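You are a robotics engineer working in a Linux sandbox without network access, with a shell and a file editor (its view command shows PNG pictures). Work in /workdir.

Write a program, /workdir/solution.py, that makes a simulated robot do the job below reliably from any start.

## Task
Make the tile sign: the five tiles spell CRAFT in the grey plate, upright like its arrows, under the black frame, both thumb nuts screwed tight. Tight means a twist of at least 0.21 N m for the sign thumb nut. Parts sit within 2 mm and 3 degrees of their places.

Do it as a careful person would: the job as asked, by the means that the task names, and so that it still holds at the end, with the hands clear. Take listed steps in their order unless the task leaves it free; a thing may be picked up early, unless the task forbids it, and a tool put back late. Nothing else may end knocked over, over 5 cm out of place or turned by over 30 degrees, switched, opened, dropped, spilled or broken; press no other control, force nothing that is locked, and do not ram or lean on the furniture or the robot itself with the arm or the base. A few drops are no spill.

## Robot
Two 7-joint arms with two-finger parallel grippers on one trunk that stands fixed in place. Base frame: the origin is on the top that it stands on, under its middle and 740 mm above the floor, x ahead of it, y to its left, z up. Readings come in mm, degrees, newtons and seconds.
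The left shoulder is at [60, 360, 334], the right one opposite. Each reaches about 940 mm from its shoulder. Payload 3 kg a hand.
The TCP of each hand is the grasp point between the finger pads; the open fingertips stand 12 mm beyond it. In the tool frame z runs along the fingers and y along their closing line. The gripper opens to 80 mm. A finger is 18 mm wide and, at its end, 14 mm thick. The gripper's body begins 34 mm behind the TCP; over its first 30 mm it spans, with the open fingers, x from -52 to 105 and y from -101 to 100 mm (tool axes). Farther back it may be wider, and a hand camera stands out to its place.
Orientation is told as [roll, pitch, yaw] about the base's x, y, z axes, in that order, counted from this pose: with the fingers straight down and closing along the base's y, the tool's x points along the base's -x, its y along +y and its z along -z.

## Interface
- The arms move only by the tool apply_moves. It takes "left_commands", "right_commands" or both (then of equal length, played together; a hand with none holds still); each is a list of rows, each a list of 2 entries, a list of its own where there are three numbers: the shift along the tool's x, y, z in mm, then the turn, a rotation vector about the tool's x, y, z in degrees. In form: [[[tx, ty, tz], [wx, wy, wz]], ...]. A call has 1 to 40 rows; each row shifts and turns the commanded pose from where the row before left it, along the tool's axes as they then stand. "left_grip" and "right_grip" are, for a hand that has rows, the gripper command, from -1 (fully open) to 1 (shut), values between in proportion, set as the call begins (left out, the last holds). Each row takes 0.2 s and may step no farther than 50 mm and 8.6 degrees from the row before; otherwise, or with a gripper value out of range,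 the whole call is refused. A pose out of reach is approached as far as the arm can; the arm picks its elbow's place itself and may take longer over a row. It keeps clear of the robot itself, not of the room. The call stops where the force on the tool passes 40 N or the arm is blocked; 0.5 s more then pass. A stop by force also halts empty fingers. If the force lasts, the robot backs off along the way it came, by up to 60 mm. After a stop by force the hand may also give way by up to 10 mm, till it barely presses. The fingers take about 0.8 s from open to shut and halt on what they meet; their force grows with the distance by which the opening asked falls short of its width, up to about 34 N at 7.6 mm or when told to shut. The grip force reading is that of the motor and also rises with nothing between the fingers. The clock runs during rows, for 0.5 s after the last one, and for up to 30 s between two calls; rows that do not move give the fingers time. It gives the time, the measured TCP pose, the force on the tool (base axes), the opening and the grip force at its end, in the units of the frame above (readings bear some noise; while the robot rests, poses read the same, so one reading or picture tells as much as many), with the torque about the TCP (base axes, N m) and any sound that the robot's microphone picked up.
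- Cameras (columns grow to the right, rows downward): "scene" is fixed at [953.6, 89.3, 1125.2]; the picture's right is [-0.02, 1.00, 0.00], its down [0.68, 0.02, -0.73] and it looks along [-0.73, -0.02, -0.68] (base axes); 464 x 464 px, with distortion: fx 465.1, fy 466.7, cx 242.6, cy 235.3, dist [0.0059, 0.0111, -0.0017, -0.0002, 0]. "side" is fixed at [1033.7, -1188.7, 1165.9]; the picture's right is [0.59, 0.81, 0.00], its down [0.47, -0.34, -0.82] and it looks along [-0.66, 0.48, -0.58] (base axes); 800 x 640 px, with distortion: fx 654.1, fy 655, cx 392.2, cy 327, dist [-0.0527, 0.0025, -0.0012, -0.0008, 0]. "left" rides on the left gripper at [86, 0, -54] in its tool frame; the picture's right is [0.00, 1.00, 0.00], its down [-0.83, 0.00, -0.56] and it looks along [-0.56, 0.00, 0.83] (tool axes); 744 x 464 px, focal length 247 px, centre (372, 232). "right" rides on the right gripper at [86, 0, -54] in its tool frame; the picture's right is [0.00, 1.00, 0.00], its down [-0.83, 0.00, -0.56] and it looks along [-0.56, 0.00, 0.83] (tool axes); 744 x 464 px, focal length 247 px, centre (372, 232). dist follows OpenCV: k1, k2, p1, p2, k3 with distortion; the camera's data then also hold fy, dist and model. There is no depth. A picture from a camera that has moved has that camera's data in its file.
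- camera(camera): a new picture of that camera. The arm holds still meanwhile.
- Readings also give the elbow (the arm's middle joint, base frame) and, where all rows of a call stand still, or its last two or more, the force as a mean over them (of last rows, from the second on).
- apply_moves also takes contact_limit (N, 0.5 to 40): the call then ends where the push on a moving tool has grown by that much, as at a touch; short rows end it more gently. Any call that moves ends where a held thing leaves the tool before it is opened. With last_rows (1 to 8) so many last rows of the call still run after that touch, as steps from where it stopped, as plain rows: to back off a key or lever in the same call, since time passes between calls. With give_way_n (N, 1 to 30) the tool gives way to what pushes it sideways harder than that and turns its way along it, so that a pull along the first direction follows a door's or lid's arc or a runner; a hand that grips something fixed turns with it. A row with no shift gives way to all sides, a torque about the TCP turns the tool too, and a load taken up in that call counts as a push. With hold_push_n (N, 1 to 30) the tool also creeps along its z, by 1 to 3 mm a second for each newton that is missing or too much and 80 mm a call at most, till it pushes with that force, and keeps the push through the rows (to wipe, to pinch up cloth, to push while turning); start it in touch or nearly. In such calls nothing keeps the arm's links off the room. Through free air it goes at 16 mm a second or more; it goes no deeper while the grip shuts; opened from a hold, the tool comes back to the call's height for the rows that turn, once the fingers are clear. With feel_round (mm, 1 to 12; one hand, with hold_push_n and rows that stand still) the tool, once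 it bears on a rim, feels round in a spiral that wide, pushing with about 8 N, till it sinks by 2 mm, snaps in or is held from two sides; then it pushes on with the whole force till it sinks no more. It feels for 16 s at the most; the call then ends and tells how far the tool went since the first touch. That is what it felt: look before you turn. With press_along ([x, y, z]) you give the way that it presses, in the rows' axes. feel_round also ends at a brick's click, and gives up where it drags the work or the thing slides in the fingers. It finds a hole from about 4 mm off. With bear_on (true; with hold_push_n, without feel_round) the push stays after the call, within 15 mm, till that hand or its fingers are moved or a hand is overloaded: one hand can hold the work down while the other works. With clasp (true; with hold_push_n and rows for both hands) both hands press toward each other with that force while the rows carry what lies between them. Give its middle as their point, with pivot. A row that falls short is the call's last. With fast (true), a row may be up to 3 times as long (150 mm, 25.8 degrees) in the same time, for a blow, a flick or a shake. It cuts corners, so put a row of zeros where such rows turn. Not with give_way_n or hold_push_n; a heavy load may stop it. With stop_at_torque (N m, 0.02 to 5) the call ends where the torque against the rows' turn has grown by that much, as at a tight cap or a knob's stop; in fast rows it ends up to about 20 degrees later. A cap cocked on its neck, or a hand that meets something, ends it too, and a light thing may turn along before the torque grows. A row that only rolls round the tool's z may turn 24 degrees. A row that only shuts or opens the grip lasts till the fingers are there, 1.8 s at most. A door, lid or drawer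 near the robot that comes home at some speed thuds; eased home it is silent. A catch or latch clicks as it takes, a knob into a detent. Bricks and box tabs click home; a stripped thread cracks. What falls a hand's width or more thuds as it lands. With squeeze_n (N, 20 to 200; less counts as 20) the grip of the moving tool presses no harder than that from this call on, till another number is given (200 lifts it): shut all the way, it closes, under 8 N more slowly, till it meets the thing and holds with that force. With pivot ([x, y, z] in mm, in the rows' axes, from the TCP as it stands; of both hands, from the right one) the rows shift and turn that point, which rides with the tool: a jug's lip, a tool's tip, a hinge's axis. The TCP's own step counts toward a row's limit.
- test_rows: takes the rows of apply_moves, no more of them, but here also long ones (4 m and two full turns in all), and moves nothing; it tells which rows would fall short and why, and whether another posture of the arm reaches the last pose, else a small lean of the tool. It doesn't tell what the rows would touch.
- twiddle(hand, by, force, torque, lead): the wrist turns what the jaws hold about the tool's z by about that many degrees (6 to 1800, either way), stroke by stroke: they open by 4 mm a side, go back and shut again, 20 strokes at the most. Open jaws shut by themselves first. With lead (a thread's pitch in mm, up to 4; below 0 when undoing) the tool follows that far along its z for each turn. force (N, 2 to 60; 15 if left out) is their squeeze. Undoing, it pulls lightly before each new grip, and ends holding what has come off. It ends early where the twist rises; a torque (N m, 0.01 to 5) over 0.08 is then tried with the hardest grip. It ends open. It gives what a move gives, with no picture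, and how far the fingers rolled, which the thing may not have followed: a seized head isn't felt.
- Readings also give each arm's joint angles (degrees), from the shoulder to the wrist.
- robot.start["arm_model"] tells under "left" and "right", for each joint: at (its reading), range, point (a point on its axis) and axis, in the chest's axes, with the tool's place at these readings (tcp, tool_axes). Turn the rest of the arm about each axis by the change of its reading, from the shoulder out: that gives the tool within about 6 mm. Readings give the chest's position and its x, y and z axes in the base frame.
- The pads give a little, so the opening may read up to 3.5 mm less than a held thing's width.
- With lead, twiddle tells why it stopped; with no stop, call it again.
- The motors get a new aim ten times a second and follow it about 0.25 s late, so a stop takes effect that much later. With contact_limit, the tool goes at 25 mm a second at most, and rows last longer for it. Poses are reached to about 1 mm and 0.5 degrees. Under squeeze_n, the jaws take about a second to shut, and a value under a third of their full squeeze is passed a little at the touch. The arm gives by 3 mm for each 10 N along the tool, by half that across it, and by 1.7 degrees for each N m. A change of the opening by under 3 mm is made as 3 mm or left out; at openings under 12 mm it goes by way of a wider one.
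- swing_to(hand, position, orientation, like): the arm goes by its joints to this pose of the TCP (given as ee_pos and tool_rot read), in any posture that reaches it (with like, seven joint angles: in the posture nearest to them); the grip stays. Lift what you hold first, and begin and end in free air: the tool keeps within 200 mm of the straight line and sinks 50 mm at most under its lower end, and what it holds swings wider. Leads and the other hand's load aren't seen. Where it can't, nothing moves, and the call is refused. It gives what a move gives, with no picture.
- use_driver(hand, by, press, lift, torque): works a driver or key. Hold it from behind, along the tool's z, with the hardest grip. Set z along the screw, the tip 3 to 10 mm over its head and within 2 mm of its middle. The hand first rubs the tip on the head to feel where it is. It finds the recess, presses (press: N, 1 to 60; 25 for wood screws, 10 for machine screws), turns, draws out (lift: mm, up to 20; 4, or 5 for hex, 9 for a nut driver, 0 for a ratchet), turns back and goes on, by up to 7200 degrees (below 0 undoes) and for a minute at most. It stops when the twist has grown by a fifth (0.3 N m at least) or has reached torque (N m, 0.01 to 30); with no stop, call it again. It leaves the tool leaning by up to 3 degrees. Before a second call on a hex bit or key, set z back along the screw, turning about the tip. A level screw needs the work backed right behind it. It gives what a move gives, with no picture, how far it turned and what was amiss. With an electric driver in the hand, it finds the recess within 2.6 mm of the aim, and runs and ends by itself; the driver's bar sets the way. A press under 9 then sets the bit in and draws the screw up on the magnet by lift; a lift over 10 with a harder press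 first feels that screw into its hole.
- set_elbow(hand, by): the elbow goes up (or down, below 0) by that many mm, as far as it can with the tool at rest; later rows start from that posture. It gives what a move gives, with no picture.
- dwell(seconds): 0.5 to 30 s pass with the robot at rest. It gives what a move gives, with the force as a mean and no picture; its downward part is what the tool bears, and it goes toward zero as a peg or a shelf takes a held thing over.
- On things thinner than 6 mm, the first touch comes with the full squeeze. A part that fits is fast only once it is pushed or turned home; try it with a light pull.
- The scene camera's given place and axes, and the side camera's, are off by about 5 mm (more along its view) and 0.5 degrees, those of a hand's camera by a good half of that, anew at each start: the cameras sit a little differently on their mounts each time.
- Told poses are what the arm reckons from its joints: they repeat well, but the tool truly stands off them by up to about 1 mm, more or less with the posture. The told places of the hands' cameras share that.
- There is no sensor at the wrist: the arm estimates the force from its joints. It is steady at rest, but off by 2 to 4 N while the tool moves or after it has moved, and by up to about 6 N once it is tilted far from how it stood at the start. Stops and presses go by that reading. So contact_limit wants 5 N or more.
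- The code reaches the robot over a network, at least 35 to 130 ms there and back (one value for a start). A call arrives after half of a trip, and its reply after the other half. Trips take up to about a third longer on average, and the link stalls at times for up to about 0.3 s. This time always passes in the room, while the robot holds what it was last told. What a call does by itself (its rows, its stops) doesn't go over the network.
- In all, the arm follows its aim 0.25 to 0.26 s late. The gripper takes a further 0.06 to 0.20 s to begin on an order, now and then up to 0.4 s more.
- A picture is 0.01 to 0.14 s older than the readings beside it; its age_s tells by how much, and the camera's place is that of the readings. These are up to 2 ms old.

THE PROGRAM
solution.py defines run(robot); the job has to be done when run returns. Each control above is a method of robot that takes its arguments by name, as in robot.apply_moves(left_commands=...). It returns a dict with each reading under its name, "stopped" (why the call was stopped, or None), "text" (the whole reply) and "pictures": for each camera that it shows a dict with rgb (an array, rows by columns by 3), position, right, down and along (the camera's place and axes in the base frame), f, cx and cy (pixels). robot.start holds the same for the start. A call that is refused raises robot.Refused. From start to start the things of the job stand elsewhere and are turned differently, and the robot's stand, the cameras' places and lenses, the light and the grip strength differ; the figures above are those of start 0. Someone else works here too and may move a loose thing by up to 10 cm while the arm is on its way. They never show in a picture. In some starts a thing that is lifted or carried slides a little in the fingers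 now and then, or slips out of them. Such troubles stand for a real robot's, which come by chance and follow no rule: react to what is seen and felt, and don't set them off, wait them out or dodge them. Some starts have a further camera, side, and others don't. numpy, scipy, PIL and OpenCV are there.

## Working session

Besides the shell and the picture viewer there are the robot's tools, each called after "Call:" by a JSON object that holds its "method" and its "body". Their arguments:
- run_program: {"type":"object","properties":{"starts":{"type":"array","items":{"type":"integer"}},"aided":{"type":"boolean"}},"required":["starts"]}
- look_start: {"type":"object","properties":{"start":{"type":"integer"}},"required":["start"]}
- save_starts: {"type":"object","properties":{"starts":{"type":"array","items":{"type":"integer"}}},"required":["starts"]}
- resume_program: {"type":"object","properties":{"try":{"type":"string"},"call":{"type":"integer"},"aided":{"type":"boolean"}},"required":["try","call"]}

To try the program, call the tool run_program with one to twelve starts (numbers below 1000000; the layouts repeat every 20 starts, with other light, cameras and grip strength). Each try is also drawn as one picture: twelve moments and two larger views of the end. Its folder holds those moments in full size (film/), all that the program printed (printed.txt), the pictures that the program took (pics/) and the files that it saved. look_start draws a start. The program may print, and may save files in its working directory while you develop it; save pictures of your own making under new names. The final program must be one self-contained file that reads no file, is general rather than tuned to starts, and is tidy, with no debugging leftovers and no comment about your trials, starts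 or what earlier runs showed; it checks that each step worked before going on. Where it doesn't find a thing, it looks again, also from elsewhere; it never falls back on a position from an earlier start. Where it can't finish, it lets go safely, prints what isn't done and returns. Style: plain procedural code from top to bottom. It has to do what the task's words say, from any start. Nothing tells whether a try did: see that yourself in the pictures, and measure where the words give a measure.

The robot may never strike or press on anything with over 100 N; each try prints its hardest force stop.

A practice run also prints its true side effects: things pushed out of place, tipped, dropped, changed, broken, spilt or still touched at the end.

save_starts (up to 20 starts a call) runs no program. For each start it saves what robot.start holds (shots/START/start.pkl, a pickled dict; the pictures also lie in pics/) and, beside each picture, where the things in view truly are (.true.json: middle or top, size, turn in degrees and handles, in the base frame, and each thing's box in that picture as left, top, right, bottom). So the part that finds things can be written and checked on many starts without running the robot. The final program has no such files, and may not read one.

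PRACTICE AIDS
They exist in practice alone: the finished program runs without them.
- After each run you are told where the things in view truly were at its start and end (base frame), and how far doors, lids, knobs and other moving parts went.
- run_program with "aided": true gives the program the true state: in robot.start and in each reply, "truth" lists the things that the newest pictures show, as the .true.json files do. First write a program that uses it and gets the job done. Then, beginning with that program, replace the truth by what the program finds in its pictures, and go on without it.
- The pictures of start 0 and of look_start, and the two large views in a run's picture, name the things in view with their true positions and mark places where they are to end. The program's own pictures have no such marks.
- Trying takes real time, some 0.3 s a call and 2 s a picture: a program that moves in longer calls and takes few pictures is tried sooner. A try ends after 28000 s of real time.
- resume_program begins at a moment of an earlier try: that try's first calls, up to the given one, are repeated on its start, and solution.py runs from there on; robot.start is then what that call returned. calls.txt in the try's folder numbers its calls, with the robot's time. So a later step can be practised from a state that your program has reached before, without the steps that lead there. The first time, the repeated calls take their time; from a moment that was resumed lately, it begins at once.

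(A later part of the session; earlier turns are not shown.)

```bash
cd /workdir && cat > lq <<'E'
#!/bin/bash
# quiet log: no plain moves
/workdir/lg $1 ${2:-190} | grep -v '^ *#[0-9]* [0-9]*s . \(apply\|swing\).*G[0-9]* *\(\[.*\]\)* *$' | grep -v '^ *fit \|line_up\|^ *>\(lay\|pick\|set_nut\)'
E
chmod +x lq; ./lq 025_start0 | sed -n '22,130p'
```

```text
>calibrate  right
 spot  plate v17 [343.64  45.12  11.  ] 40 = P[346.6 49.0 13.4|90.3 t0.1] 
 spot  plate v19 [343.64  45.12  11.  ] 40 = P[348.5 42.4 13.4|90.3 t0.2] 
 spot  plate v21 [343.64  45.12  11.  ] 40 = P[341.7 40.5 14.0|90.3 t0.3] 
 spot  plate v23 [343.64  45.12  11.  ] 40 = P[339.8 47.5 14.0|90.3 t0.4] 
calibrate  = True (array([-0.05,  2.6 ,  4.91, -0.03, -0.33, -0.22]), 'P[344.2 44.8 11.0|90.3 t0.0]')
>bring  C  
  choose_grasp  C = (right T[0.0 0.0 5.0|180.0 t0.0] True) 
  spot  C v29 [228.14 297.29  20.44] 25 = P[227.6 298.8 24.6|-5.9 t0.0] 
 pick_up  = (right True) 
   see_in_hand  right v38 = False T[0.7 -0.0 5.3|180.0 t0.0]
   see_plate  v38 = True P[344.0 45.1 10.5|90.3 t0.0]
   see_in_hand  right v42 = True T[-0.7 -0.2 10.5|-180.0 t0.7]
  sight_load  right T[344.8 -70.6 66.0|-89.7 t0.0] = False 
 lay_tile  = False 
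 >set_down  right
   #46 96s r apply T[460.7 -70.1 20.0|-40.0 t0.7] w52.9 q [ 55  30 -16 135  27  19  56] F [0.6, -0.3, 1.9] M0.04 G32  STOP row 7 (right hand): touch was asked; the commanded pose now l
  sink  right 17.55 = 2.45 
 set_down  = None 
  choose_grasp  C = (right T[0.0 0.0 5.0|-0.0 t0.0] True) 
  spot  C v55 [459.99 -69.83   9.45] 25 = P[460.1 -69.7 9.8|140.1 t0.0] 
 pick_up  = (right True) 
   see_in_hand  right v64 = True T[0.2 -0.6 5.1|-0.0 t0.2]
   see_plate  v64 = True P[343.8 45.2 10.7|90.3 t0.0]
  sight_load  right T[344.7 -71.1 66.0|90.3 t0.0] = True 
  sink  right 25.25 7 = 0.65 
 lay_tile  = True 
  spot  C v70 [344.68 -71.42  20.84] 20 = P[344.8 -71.0 20.6|90.2 t0.0] 
  see_plate  v70 = True P[344.0 45.4 10.9|90.3 t0.0]
 check_tile  right C = True 
bring  = True 
>bring  R  
  choose_grasp  R = (left T[0.0 0.0 5.0|180.0 t0.0] True) 
  spot  R v78 [ 292.7  -242.18   22.05] 25 = P[292.5 -244.9 24.1|104.6 t0.0] 
 pick_up  = (left True) 
   see_in_hand  left v87 = False T[-0.4 0.0 4.7|180.0 t0.0]
   see_plate  v87 = True P[343.5 45.1 10.6|90.4 t0.0]
   see_in_hand  left v90 = True T[0.2 -1.0 4.6|180.0 t0.0]
  sight_load  left T[344.3 -13.0 66.0|-89.7 t0.0] = True 
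  sink  left 24.75 7 = 0.55 
 lay_tile  = True 
  spot  R v98 [344.07 -13.54  20.69] 20 = P[344.3 -12.6 20.5|90.2 t0.0] 
   spot  plate v98 [343.46  45.14  10.65] 130 = None 
  see_plate  v98 = False P[343.5 45.1 10.6|90.4 t0.0]
  spot  R v101 [344.3  -12.65  20.48] 20 = P[344.1 -12.5 20.4|90.4 t0.0] 
  see_plate  v101 = True P[343.7 45.2 11.0|90.5 t0.0]
 check_tile  left R = True 
bring  = True 
>bring  A  
  choose_grasp  A = (left T[0.0 0.0 5.0|-0.0 t0.0] True) 
  spot  A v108 [ 227.74 -353.76   22.4 ] 25 = P[227.4 -354.1 24.7|-165.2 t0.0] 
 pick_up  = (left True) 
   see_in_hand  left v117 = True T[0.7 -0.7 4.8|0.0 t0.6]
   see_plate  v117 = True P[343.8 45.5 10.8|90.4 t0.0]
  sight_load  left T[343.7 45.0 66.0|90.5 t0.0] = True 
   #120 178s l apply T[345.1 46.2 25.8|90.4 t0.6] w53.3 q [ -12   36   47  143  -68   27 -174] F [-0.6, 1.0, 0.9] M0.12 G34  STOP row 5 (left hand): touch was asked; the commanded pose now l
  sink  left 25.14 7 = 0.66 
 lay_tile  = True 
  spot  A v123 [344.39  45.5   20.96] 20 = P[344.1 45.5 20.9|90.2 t0.0] 
  see_plate  v123 = True P[343.7 45.5 10.7|90.4 t0.0]
 check_tile  left A = True 
bring  = True 
>bring  F  
  choose_grasp  F = (right T[0.0 0.0 5.0|90.0 t0.0] False) 
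  spot  F v131 [239.47 386.71  22.68] 25 = P[236.7 388.0 24.7|84.3 t0.0] 
 pick_up  = (right False) 
 >set_down  right
  sink  right 11.88 = 2.82 
 set_down  = None 
  choose_grasp  F = (left T[0.0 0.0 5.0|180.0 t0.0] True) 
  spot  F v151 [454.81 215.28   9.82] 25 = P[454.2 215.2 10.0|84.3 t0.0] 
 pick_up  = (left True) 
   see_in_hand  left v160 = False T[0.3 -0.0 4.9|180.0 t0.0]
    spot  plate v160 [343.69  45.5   10.68] 130 = None 
   see_plate  v160 = False P[343.7 45.5 10.7|90.4 t0.0]
   see_in_hand  left v163 = True T[0.8 -0.7 4.7|180.0 t0.1]
   see_plate  v163 = True P[343.8 45.1 10.8|90.5 t0.0]
  sight_load  left T[343.3 103.8 66.0|-89.6 t0.0] = True 
   #170 239s l apply T[344.0 103.6 29.1|-89.7 t0.1] w53.3 q [ 32  18   6 156 -18   6 -34] F [0.5, 0.4, -0.5] M0.08 G34  STOP row 5 (left hand): touch was asked; the commanded pose now li
  sink  left 25.06 7 = 4.04 
 lay_tile  = True 
  spot  F v173 [343.31 102.82  24.36] 20 = P[343.5 103.8 21.2|90.2 t0.0] 
   spot  plate v173 [343.82  45.09  10.82] 130 = None 
  see_plate  v173 = False P[343.8 45.1 10.8|90.5 t0.0]
  spot  F v176 [343.48 103.78  21.2 ] 20 = P[343.8 103.7 21.5|90.2 t0.0] 
  see_plate  v176 = True P[343.6 45.2 10.8|90.6 t0.0]
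 check_tile  left F = True 
bring  = True 
>bring  T  
  choose_grasp  T = (left T[0.0 0.0 5.0|90.0 t0.0] False) 
  spot  T v183 [ 203.83 -265.39   22.05] 25 = P[205.1 -266.9 24.3|104.4 t0.0] 
 pick_up  = (left False) 
 >set_down  left
   #193 265s l apply T[406.1 -215.3 14.6|-165.5 t0.1] w53.3 q [  55   48    4   96   -6   36 -103] F [0.1, 1.1, 0.2] M0.15 G34  STOP row 7 (left hand): touch was asked; the commanded pose no
  sink  left 12.26 = 2.34 
 set_down  = None 
  choose_grasp  T = (right T[0.0 0.0 5.0|-0.0 t0.0] True) 
  spot  T v203 [ 405.76 -215.39    9.34] 25 = P[406.2 -213.4 9.6|104.3 t0.0] 
 pick_up  = (right True) 
   #211 286s r apply T[358.3 66.3 65.2|93.8 t0.1] w0.0 q [ 46  24   8 132  -8  24 -33] F [1.4, 0.7, 0.3] M0.00 G1  STOP row 14 (right hand): the held thing left the tool; the commanded pose 
  sight_load  right T[342.4 161.1 66.0|90.6 t0.0] = False 
 lay_tile  = False 
 spot  T v214 [358.28  66.42  20.  ] 25 = P[364.5 34.2 30.8|95.3 t0.0] 
  choose_grasp  T = (left T[0.0 0.0 5.0|180.0 t0.0] True) 
  spot  T v222 [364.46  34.19  30.77] 25 = P[364.1 33.5 30.0|95.9 t0.0] 
 pick_up  = (left True) 
   see_in_hand  left v231 = False T[0.1 -0.0 5.0|180.0 t0.0]
    spot  plate v231 [343.56  45.23  10.76] 130 = None 
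   see_plate  v231 = False P[343.6 45.2 10.8|90.6 t0.0]
```

View /workdir/runs/025_start0/film.png

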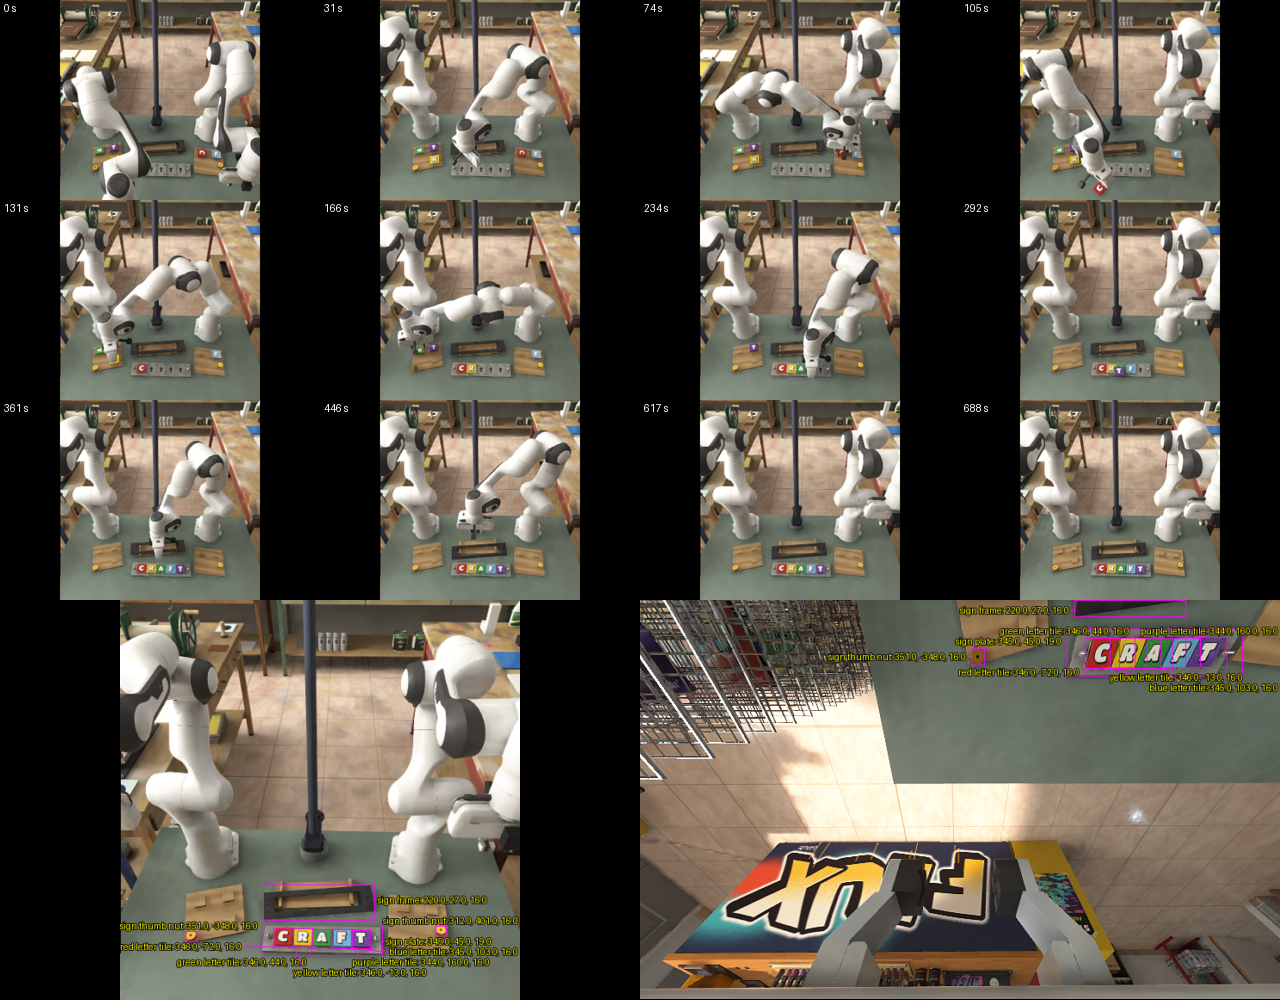

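```bash
cd /workdir && ./lg 025_start0 185 | sed -n '/>bring  frame/,$p' | head -90
```

```text
>bring  frame  
 >pick_up  frame
  choose_grasp  frame = (left T[0.0 -33.2 7.2|180.0 t0.0] True) 
  #253 331s l apply T[343.1 160.2 210.1|-89.7 t0.2] w31.3 q [ 36 -24  -1 164   0  41 -54] F [0.1, 0.1, -0.5] M0.09 G0  
  #254 333s l swing T[193.6 14.3 134.7|-173.9 t0.1] w31.3 q [  63   -6    6  162    2   24 -106] F [-0.5, 1.0, 0.3] M-0.05 G0  
  spot  frame v255 [193.93  14.25  20.79] 25 = P[194.7 18.3 25.6|96.7 t0.0] 
  #256 336s l swing T[227.7 22.0 134.7|-83.2 t0.2] w31.3 q [ 59  -5   5 161   1  24 -20] F [-0.2, -0.2, -0.9] M0.05 G0  
  #258 337s l apply T[227.5 22.0 65.9|-83.3 t0.1] w31.3 q [ 63   9   0 159   0  12 -20] F [-0.1, 1.6, -1.3] M0.12 G0  
  #260 338s l apply T[227.5 22.1 46.6|-83.2 t0.1] w31.3 q [ 63  13   0 158   0   8 -19] F [-1.3, 0.2, 0.6] M0.19 G0  
  #261 340s l apply T[227.2 22.1 32.9|-83.3 t0.1] w31.3 q [ 63  16   0 158  -1   6 -19] F [0.5, 1.0, 0.2] M0.19 G0  
  #262 341s l apply T[227.2 22.2 33.0|-83.3 t0.1] w17.6 q [ 63  16   0 158  -1   6 -19] F [-0.5, 0.3, 0.5] M0.12 G34 [] 
 pick_up  = (left True) 
 >lay_frame  left
  #264 343s l apply T[228.0 22.3 65.7|-83.3 t0.1] w17.6 q [ 62   9   1 159  -1  12 -19] F [-1.3, -0.5, -1.6] M-0.05 G34  
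  #265 345s r swing T[345.3 -170.3 134.6|90.7 t0.2] w12.1 q [ 32 -10   2 167   1  24 -58] F [2.1, -0.5, 0.7] M-0.19 G0  
  #267 346s r apply T[345.8 -170.5 100.0|90.7 t0.1] w12.1 q [ 31  -2   2 166   0  16 -57] F [-0.3, -0.1, 0.4] M0.07 G0  
  see_plate  v268 = True P[343.8 45.0 10.8|90.4 t0.0]
  #270 349s l apply T[377.4 45.8 66.0|-89.4 t0.3] w17.6 q [ 44  16   0 147   1  17 -45] F [-0.9, 0.7, -2.1] M0.18 G34  
   fit see_frame_in_hand (v271) P[344.2 45.3 58.6|90.6 t0.3] 0.00 0.0
  see_frame_in_hand  left = False 
 lay_frame  = False 
 >set_down  left
  #273 351s l apply T[227.5 22.9 65.6|-83.4 t0.1] w17.6 q [ 60   9   3 159  -3  12 -18] F [-0.3, 0.1, -1.2] M0.05 G34  
  #274 352s l apply T[227.8 22.5 48.6|-83.5 t0.1] w17.6 q [ 61  13   2 159  -4   8 -17] F [-0.6, 0.7, -1.4] M0.08 G34  
   #275 354s l apply T[227.6 22.1 32.8|-83.4 t0.1] w17.8 q [ 63  16   0 158  -1   6 -19] F [0.9, 2.8, 0.1] M0.15 G34  STOP row 7 (left hand): touch was asked; the commanded pose now li
  sink  left 30.06 = 2.74 
  #276 355s l apply T[227.5 22.1 32.8|-83.5 t0.1] w29.7 q [ 63  16   0 158  -1   6 -19] F [1.7, 1.7, -0.1] M0.17 G0  
  #277 356s l apply T[228.0 22.4 65.4|-83.4 t0.1] w29.7 q [ 63   9   1 159  -1  12 -19] F [0.0, -0.6, -1.2] M0.17 G0  
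 set_down  = None 
 >pick_up  frame
   #278 357s r apply T[345.4 -171.2 135.4|90.6 t0.1] w12.1 q [ 31 -11   2 167   1  24 -58] F [0.2, 0.6, -0.7] M-0.05 G0  
   #279 360s r swing T[429.9 -390.3 540.2|-0.2 t0.2] w12.1 q [ -4 -32  -1 119   0  93  -4] F [1.6, 0.6, 0.2] M-0.21 G0  
  choose_grasp  frame = (left T[0.0 -33.2 7.2|180.0 t0.0] True) 
  #281 361s l apply T[228.0 22.1 65.3|-83.4 t0.1] w29.7 q [ 63   9   1 159  -1  12 -19] F [-1.1, -0.6, -0.1] M0.22 G0  
  #282 362s l apply T[227.1 22.3 135.1|-83.5 t0.1] w29.7 q [ 62  -5   2 160   0  25 -20] F [-0.4, 0.4, -0.4] M-0.01 G0  
  #283 365s l swing T[194.6 18.0 134.8|-173.4 t0.1] w29.7 q [  70   -7   -2  162   -1   24 -104] F [0.4, 0.9, 0.2] M0.19 G0  
  spot  frame v284 [194.63  18.17  25.35] 25 = P[194.3 18.0 25.7|96.6 t0.0] 
  #285 368s l swing T[227.0 21.5 134.3|-83.1 t0.1] w29.7 q [ 59  -5   5 160   1  25 -20] F [0.1, 0.8, -0.6] M0.18 G0  
  #287 369s l apply T[227.3 22.4 66.0|-83.2 t0.1] w29.7 q [ 62   9   1 159  -1  12 -19] F [0.3, -0.2, -0.4] M0.33 G0  
  #289 370s l apply T[227.4 22.2 47.2|-83.2 t0.1] w29.7 q [ 62  13   1 158  -1   8 -19] F [-0.1, -0.8, -0.3] M0.16 G0  
  #290 372s l apply T[227.7 21.6 33.2|-83.2 t0.1] w29.7 q [ 63  16   1 158  -1   6 -18] F [0.7, 0.7, -0.2] M0.34 G0  
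  #291 373s l apply T[227.7 21.8 32.9|-83.2 t0.1] w17.8 q [ 63  16   1 158  -2   6 -18] F [0.2, 0.4, 0.5] M0.32 G34 [] 
 pick_up  = (left True) 
 >lay_frame  left
  #293 375s l apply T[227.1 21.9 66.2|-83.2 t0.1] w17.6 q [ 62   9   2 159  -1  12 -19] F [-0.1, 1.3, -0.8] M0.28 G34  
  #294 377s r swing T[345.3 -169.6 134.8|90.3 t0.1] w12.1 q [ 32 -10   2 167   1  24 -57] F [1.0, 0.9, 0.3] M0.02 G0  
  #296 378s r apply T[345.2 -170.5 100.7|90.2 t0.1] w12.1 q [ 32  -3   2 166   0  16 -57] F [-0.1, 0.2, 0.7] M-0.03 G0  
  see_plate  v297 = True P[343.8 44.9 10.9|90.4 t0.0]
  #299 381s l apply T[377.4 45.1 66.0|-89.7 t0.2] w17.6 q [ 44  16   0 147  -1  17 -44] F [0.7, -0.5, -2.2] M0.17 G34  
   fit see_frame_in_hand (v300) P[344.2 45.1 58.7|90.3 t0.2] 0.00 0.0
  see_frame_in_hand  left = False 
 lay_frame  = False 
 >set_down  left
  #302 383s l apply T[277.2 29.2 65.9|-85.6 t0.1] w0.0 q [ 54  11   2 156  -2  13 -27] F [0.7, 0.5, -0.9] M0.37 G27  STOP row 6 (left hand): the held thing left the tool; the commanded 
  #303 384s l apply T[277.5 29.4 65.9|-85.6 t0.0] w12.1 q [ 54  11   2 156  -2  13 -28] F [0.9, 0.5, -1.0] M0.32 G0  
  #304 385s l apply T[277.2 29.1 96.2|-85.5 t0.1] w12.1 q [ 53   5   3 157  -1  18 -28] F [-0.3, 0.9, -1.3] M0.09 G0  
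 set_down  = None 
 >pick_up  frame
   #305 386s r apply T[344.6 -170.3 134.9|90.2 t0.1] w12.1 q [ 32 -11   2 167   1  24 -57] F [1.6, 0.4, -0.4] M-0.24 G0  
   #306 388s r swing T[429.9 -389.8 540.6|0.1 t0.1] w12.1 q [ -4 -32   0 119   0  93  -4] F [0.8, 1.1, -0.5] M-0.06 G0  
  choose_grasp  frame = (left T[0.0 -33.2 7.2|180.0 t0.0] True) 
  #308 390s l apply T[277.4 29.3 95.7|-85.6 t0.0] w31.0 q [ 53   5   3 157  -1  18 -28] F [-0.8, 0.8, -1.4] M0.07 G0  
  #309 391s l apply T[276.9 29.7 135.2|-85.7 t0.1] w31.0 q [ 53  -3   4 157   0  25 -29] F [0.0, -0.1, 0.5] M0.17 G0  
  #310 393s l swing T[243.9 27.1 134.8|-175.7 t0.1] w31.0 q [  58   -5    3  160    0   25 -115] F [-0.4, 0.2, -0.6] M0.23 G0  
  spot  frame v311 [244.1   26.77  58.61] 25 = None 
  spot  frame v311 [244.1   26.77  58.61] 140 = None 
  #313 397s l apply T[243.8 27.0 134.5|-125.7 t0.1] w31.0 q [ 54  -5   7 160   1  25 -65] F [0.1, 0.5, 0.9] M0.09 G0  
  spot  frame v314 [244.1   26.77  58.61] 25 = None 
  spot  frame v314 [244.1   26.77  58.61] 140 = None 
  #316 401s l apply T[244.6 26.8 210.1|-175.5 t0.2] w31.0 q [  57  -18    5  158    2   40 -116] F [0.6, -0.8, -0.8] M0.06 G0  
  spot  frame v317 [244.1   26.77  58.61] 25 = None 
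  spot  frame v317 [244.1   26.77  58.61] 140 = None 
 pick_up  = None 
 >survey  (frame)
  #318 404s l swing T[460.5 30.3 299.7|179.8 t0.2] w31.0 q [  29   -3   11  127    0   56 -141] F [-0.8, 1.0, -0.5] M0.22 G0  
  spot  frame v319 (390 30 22) 300 = None 
  #320 409s l swing T[430.1 389.7 540.2|-0.2 t0.2] w31.0 q [ -5 -32   0 119   0  93  -5] F [0.1, -0.4, 0.4] M0.12 G0  
  #321 413s r swing T[460.0 -29.5 299.6|-179.9 t0.2] w12.1 q [  30   -3    9  127    0   56 -141] F [-0.6, -0.6, 2.2] M0.09 G0  
  spot  frame v322 (390 -30 22) 300 = None 
  #323 418s r swing T[429.7 -389.9 539.5|-0.2 t0.3] w12.1 q [ -4 -32   0 119   0  92  -4] F [1.7, 0.8, -0.9] M-0.03 G0  
  #324 420s l swing T[400.1 280.2 299.7|-0.1 t0.1] w31.0 q [ 13 -34   0 156   0  58  13] F [-0.1, -0.2, 0.0] M0.26 G0  
  spot  frame v325 (390 280 22) 300 = None 
  #326 422s l swing T[430.2 390.5 540.2|-0.1 t0.2] w31.0 q [ -4 -32  -1 119   0  93  -5] F [-0.1, 1.7, -2.0] M0.16 G0  
  #327 424s r swing T[400.3 -279.8 299.9|0.0 t0.2] w12.1 q [ 13 -34   0 156   0  57  13] F [0.1, -0.6, 1.8] M-0.15 G0  
  spot  frame v328 (390 -280 22) 300 = None 
  #329 427s r swing T[429.9 -390.5 540.0|0.1 t0.1] w12.1 q [ -4 -32   0 119   0  93  -4] F [2.3, 0.4, 0.2] M0.04 G0  
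  #330 430s l swing T[400.3 120.3 280.0|89.9 t0.2] w31.0 q [-13 -28  47 146  24  56 106] F [-0.5, 0.2, -0.1] M0.05 G0  
  spot  frame v331 (390 120 22) 300 = P[218.0 9.3 21.3|88.6 t11.4] 
 survey  = True 
 >pick_up  frame
```

```bash
cd /workdir && ./lq 025_start1 | sed -n '/>bring  C/,/>bring  frame/p' | grep -v 'see_plate.*True\|sink\|spot.*= P\|sight_load.*True\|lay_tile  = True\|^bring'; ./lg 025_start1 185 | sed -n '/>bring  frame/,$p' | head -60
```

```text
>bring  C  
  choose_grasp  C = (right T[0.0 0.0 5.0|-0.0 t0.0] True) 
 pick_up  = (right True) 
   see_in_hand  right v37 = True T[0.1 0.4 4.4|-0.0 t0.3]
 check_tile  right C = True 
>bring  R  
  choose_grasp  R = (right T[0.0 0.0 5.0|-0.0 t0.0] True) 
  #47 REFUSED swing_to it found no way there; nothing moved
  #49 REFUSED swing_to it found no way there; nothing moved
  #51 REFUSED swing_to it found no way there; nothing moved
  #53 REFUSED swing_to it found no way there; nothing moved
 pick_up  = None 
  choose_grasp  R = (left T[0.0 0.0 5.0|180.0 t0.0] True) 
 pick_up  = (left True) 
   see_in_hand  left v69 = False T[-0.3 0.0 4.7|180.0 t0.0]
   see_in_hand  left v72 = True T[-0.4 0.1 4.5|180.0 t0.0]
 check_tile  left R = True 
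>bring  A  
  choose_grasp  A = (right T[0.0 0.0 5.0|-0.0 t0.0] True) 
 pick_up  = (right True) 
   #96 REFUSED swing_to it found no way there; nothing moved
   #97 REFUSED swing_to it found no way there; nothing moved
   #99 REFUSED swing_to it found no way there; nothing moved
   see_in_hand  right v105 = True T[-1.7 0.7 7.2|0.0 t0.4]
 check_tile  right A = True 
>bring  F  
  choose_grasp  F = (right T[0.0 0.0 5.0|-0.0 t0.0] True) 
 pick_up  = (right True) 
   see_in_hand  right v129 = True T[-0.4 0.4 5.1|0.1 t0.1]
   #132 170s r apply T[386.6 -7.3 29.2|91.6 t0.2] w53.3 q [ 48  25  -1 139   1  15 -45] F [-0.1, -0.5, -0.2] M0.08 G37  STOP row 5 (right hand): touch was asked; the commanded pose now l
 check_tile  right F = True 
>bring  T  
  choose_grasp  T = (left T[0.0 0.0 5.0|90.0 t0.0] False) 
 pick_up  = (left False) 
 >set_down  left
   #153 195s l apply T[506.4 -180.4 15.8|178.4 t0.1] w53.0 q [  40   53   12   87  -14   41 -123] F [1.0, -0.5, -0.4] M0.17 G37  STOP row 7 (left hand): touch was asked; the commanded pose n
 set_down  = None 
  choose_grasp  T = (right T[0.0 0.0 5.0|-0.0 t0.0] True) 
 pick_up  = (right True) 
   see_in_hand  right v172 = True T[-1.0 0.5 6.0|0.0 t0.2]
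 check_tile  right T = True 
>bring  frame  
>bring  frame  
 >pick_up  frame
  choose_grasp  frame = (right T[0.0 -33.2 7.2|-0.0 t0.0] True) 
  #180 222s r apply T[384.6 49.7 66.1|91.3 t0.1] w31.2 q [ 45  24   6 132  -6  24 -36] F [-0.7, 1.1, 0.7] M0.15 G0  
  #181 223s r apply T[384.3 49.6 135.5|91.4 t0.4] w31.2 q [ 44  14   8 133  -4  33 -37] F [-0.6, 1.1, 1.1] M0.31 G0  
  #182 226s r swing T[242.1 -78.2 135.8|3.1 t0.2] w31.2 q [ 53 -12   5 168   2  24  52] F [1.7, 1.7, -0.7] M0.14 G0  
  #184 227s r apply T[236.6 -86.7 134.9|3.2 t0.1] w31.2 q [ 56 -13   2 170   1  24  53] F [0.2, 1.4, 1.1] M0.23 G0  
  spot  frame v185 [236.5  -86.68  30.84] 25 = None 
  spot  frame v185 [236.5  -86.68  30.84] 140 = None 
  #187 231s r apply T[236.5 -86.5 134.7|53.1 t0.2] w31.2 q [ 62 -13  -6 170  -3  24   6] F [0.4, 0.9, 0.2] M0.07 G0  
  spot  frame v188 [236.5  -86.68  30.84] 25 = P[234.2 -88.6 25.8|93.0 t0.0] 
  #190 234s r apply T[267.7 -86.7 65.6|93.2 t0.3] w31.2 q [ 64   6 -10 165   5   9 -44] F [-1.0, 1.2, 1.8] M-0.04 G0  
  #192 235s r apply T[267.2 -87.0 47.0|93.1 t0.2] w31.2 q [ 61  11  -6 164   9   5 -47] F [-0.1, -1.2, 1.2] M0.34 G0  
  #193 236s r apply T[267.4 -86.7 32.7|93.1 t0.3] w31.2 q [ 59  14  -3 163  11   3 -48] F [-0.9, -0.7, 2.9] M0.19 G0  
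  #194 237s r apply T[267.5 -86.7 33.0|93.1 t0.2] w17.8 q [ 59  14  -3 163  11   3 -48] F [-0.5, -0.1, 1.8] M0.15 G37 [] 
 pick_up  = (right True) 
 >lay_frame  right
  #196 239s r apply T[266.9 -86.9 65.8|93.1 t0.3] w17.8 q [ 64   6 -10 165   5   9 -44] F [-0.5, 0.8, -1.3] M0.03 G38  
  #197 241s l swing T[382.4 149.4 135.3|-88.8 t0.2] w65.0 q [ 29  -4   4 159   0  25 -56] F [1.0, -0.3, 0.8] M0.41 G0  
  #199 242s l apply T[382.5 149.5 100.7|-88.6 t0.2] w65.0 q [ 29   3   4 159  -1  19 -55] F [-0.1, -0.8, 0.6] M0.10 G0  
   spot  plate v200 [388.3  -65.35  10.91] 130 = None 
  see_plate  v200 = False P[388.3 -65.4 10.9|91.5 t0.0]
  #202 245s r apply T[267.0 -86.9 65.8|93.1 t0.3] w17.8 q [ 64   6 -10 165   5   9 -44] F [-0.4, 0.2, -0.4] M0.04 G37  
  #204 246s l apply T[382.5 149.6 100.8|-88.6 t0.1] w65.0 q [ 29   3   4 159  -1  19 -55] F [-0.1, -0.8, 0.5] M0.10 G0  
   spot  plate v205 [388.3  -65.35  10.91] 130 = None 
  see_plate  v205 = False P[388.3 -65.4 10.9|91.5 t0.0]
  #207 249s r apply T[267.0 -86.9 65.8|93.1 t0.3] w17.8 q [ 64   6 -10 165   5   9 -44] F [-0.4, 0.1, -0.4] M0.04 G37  
  #209 250s l apply T[382.5 149.6 100.8|-88.6 t0.1] w65.0 q [ 29   3   4 159  -1  19 -55] F [0.0, -0.7, 0.6] M0.09 G0  
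   spot  plate v210 [388.3  -65.35  10.91] 130 = None 
  see_plate  v210 = False P[388.3 -65.4 10.9|91.5 t0.0]
  #212 253s r apply T[267.0 -86.9 65.8|93.1 t0.3] w17.8 q [ 64   6 -10 165   5   9 -44] F [-0.4, 0.2, -0.4] M0.05 G37  
  #214 254s l apply T[382.5 149.6 100.8|-88.6 t0.2] w65.0 q [ 29   3   4 159  -1  19 -55] F [0.0, -0.8, 0.7] M0.09 G0  
   spot  plate v215 [388.3  -65.35  10.91] 130 = None 
  see_plate  v215 = False P[388.3 -65.4 10.9|91.5 t0.0]
  #217 257s r apply T[267.0 -86.9 65.8|93.1 t0.3] w17.8 q [ 64   6 -10 165   5   9 -44] F [-0.4, 0.2, -0.4] M0.05 G37  
  #219 258s l apply T[382.5 149.6 100.8|-88.6 t0.1] w65.0 q [ 29   3   4 159  -1  19 -55] F [0.0, -0.7, 0.6] M0.09 G0  
   spot  plate v220 [388.3  -65.35  10.91] 130 = None 
  see_plate  v220 = False P[388.3 -65.4 10.9|91.5 t0.0]
  #222 261s r apply T[266.9 -86.9 65.8|93.1 t0.3] w17.8 q [ 64   6 -10 165   5   9 -44] F [-0.4, 0.1, -0.4] M0.05 G37  
  #224 262s l apply T[382.5 149.6 100.8|-88.6 t0.1] w65.0 q [ 29   3   4 159  -1  19 -55] F [0.0, -0.8, 0.6] M0.09 G0  
   spot  plate v225 [388.3  -65.35  10.91] 130 = None 
  see_plate  v225 = False P[388.3 -65.4 10.9|91.5 t0.0]
  #227 265s r apply T[267.0 -86.9 65.8|93.1 t0.3] w17.8 q [ 64   6 -10 165   5   9 -44] F [-0.4, 0.1, -0.5] M0.06 G37  
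  #229 266s l apply T[382.5 149.6 100.8|-88.6 t0.1] w65.0 q [ 29   3   4 159  -1  19 -55] F [-0.1, -0.7, 0.7] M0.09 G0  
   spot  plate v230 [388.3  -65.35  10.91] 130 = None 
  see_plate  v230 = False P[388.3 -65.4 10.9|91.5 t0.0]
 lay_frame  = False 
 >set_down  right
  #232 269s r apply T[267.0 -86.9 65.8|93.1 t0.3] w17.8 q [ 64   6 -10 165   5   9 -44] F [-0.3, 0.2, -0.5] M0.07 G37  
  #233 270s r apply T[267.0 -87.0 49.3|93.1 t0.3] w17.8 q [ 65  10  -8 164  12   6 -49] F [-1.4, 0.3, -0.3] M0.26 G37  
   #234 272s r apply T[267.1 -87.0 32.4|93.1 t0.3] w17.8 q [ 60  14  -4 163  15   3 -51] F [-0.8, -0.1, 2.8] M0.25 G37  STOP row 7 (right hand): touch was asked; the commanded pose now 
  sink  right 29.94 = 2.46 
  #235 273s r apply T[267.0 -87.0 32.4|93.1 t0.3] w29.8 q [ 60  14  -4 163  15   3 -51] F [0.0, -0.3, 0.3] M0.19 G0  
  #236 274s r apply T[266.8 -87.1 65.7|93.1 t0.2] w29.8 q [ 68   6 -13 165   7   9 -45] F [-0.1, -0.2, -1.6] M-0.01 G0  
 set_down  = None 
 >pick_up  frame
   #237 275s l apply T[382.6 149.7 134.3|-88.6 t0.1] w65.0 q [ 29  -4   4 159   0  25 -56] F [0.5, 0.6, -0.7] M0.14 G0  
   #238 278s l swing T[429.4 390.1 540.2|0.1 t0.1] w65.0 q [ -4 -32  -1 119   0  93  -4] F [1.0, -0.6, -0.2] M0.10 G0  
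  choose_grasp  frame = (right T[0.0 -33.2 7.2|-0.0 t0.0] True) 
  #240 278s r apply T[266.9 -86.9 65.8|93.1 t0.2] w29.8 q [ 68   6 -13 165   7   9 -45] F [-0.8, -0.8, -1.3] M-0.05 G0  
```

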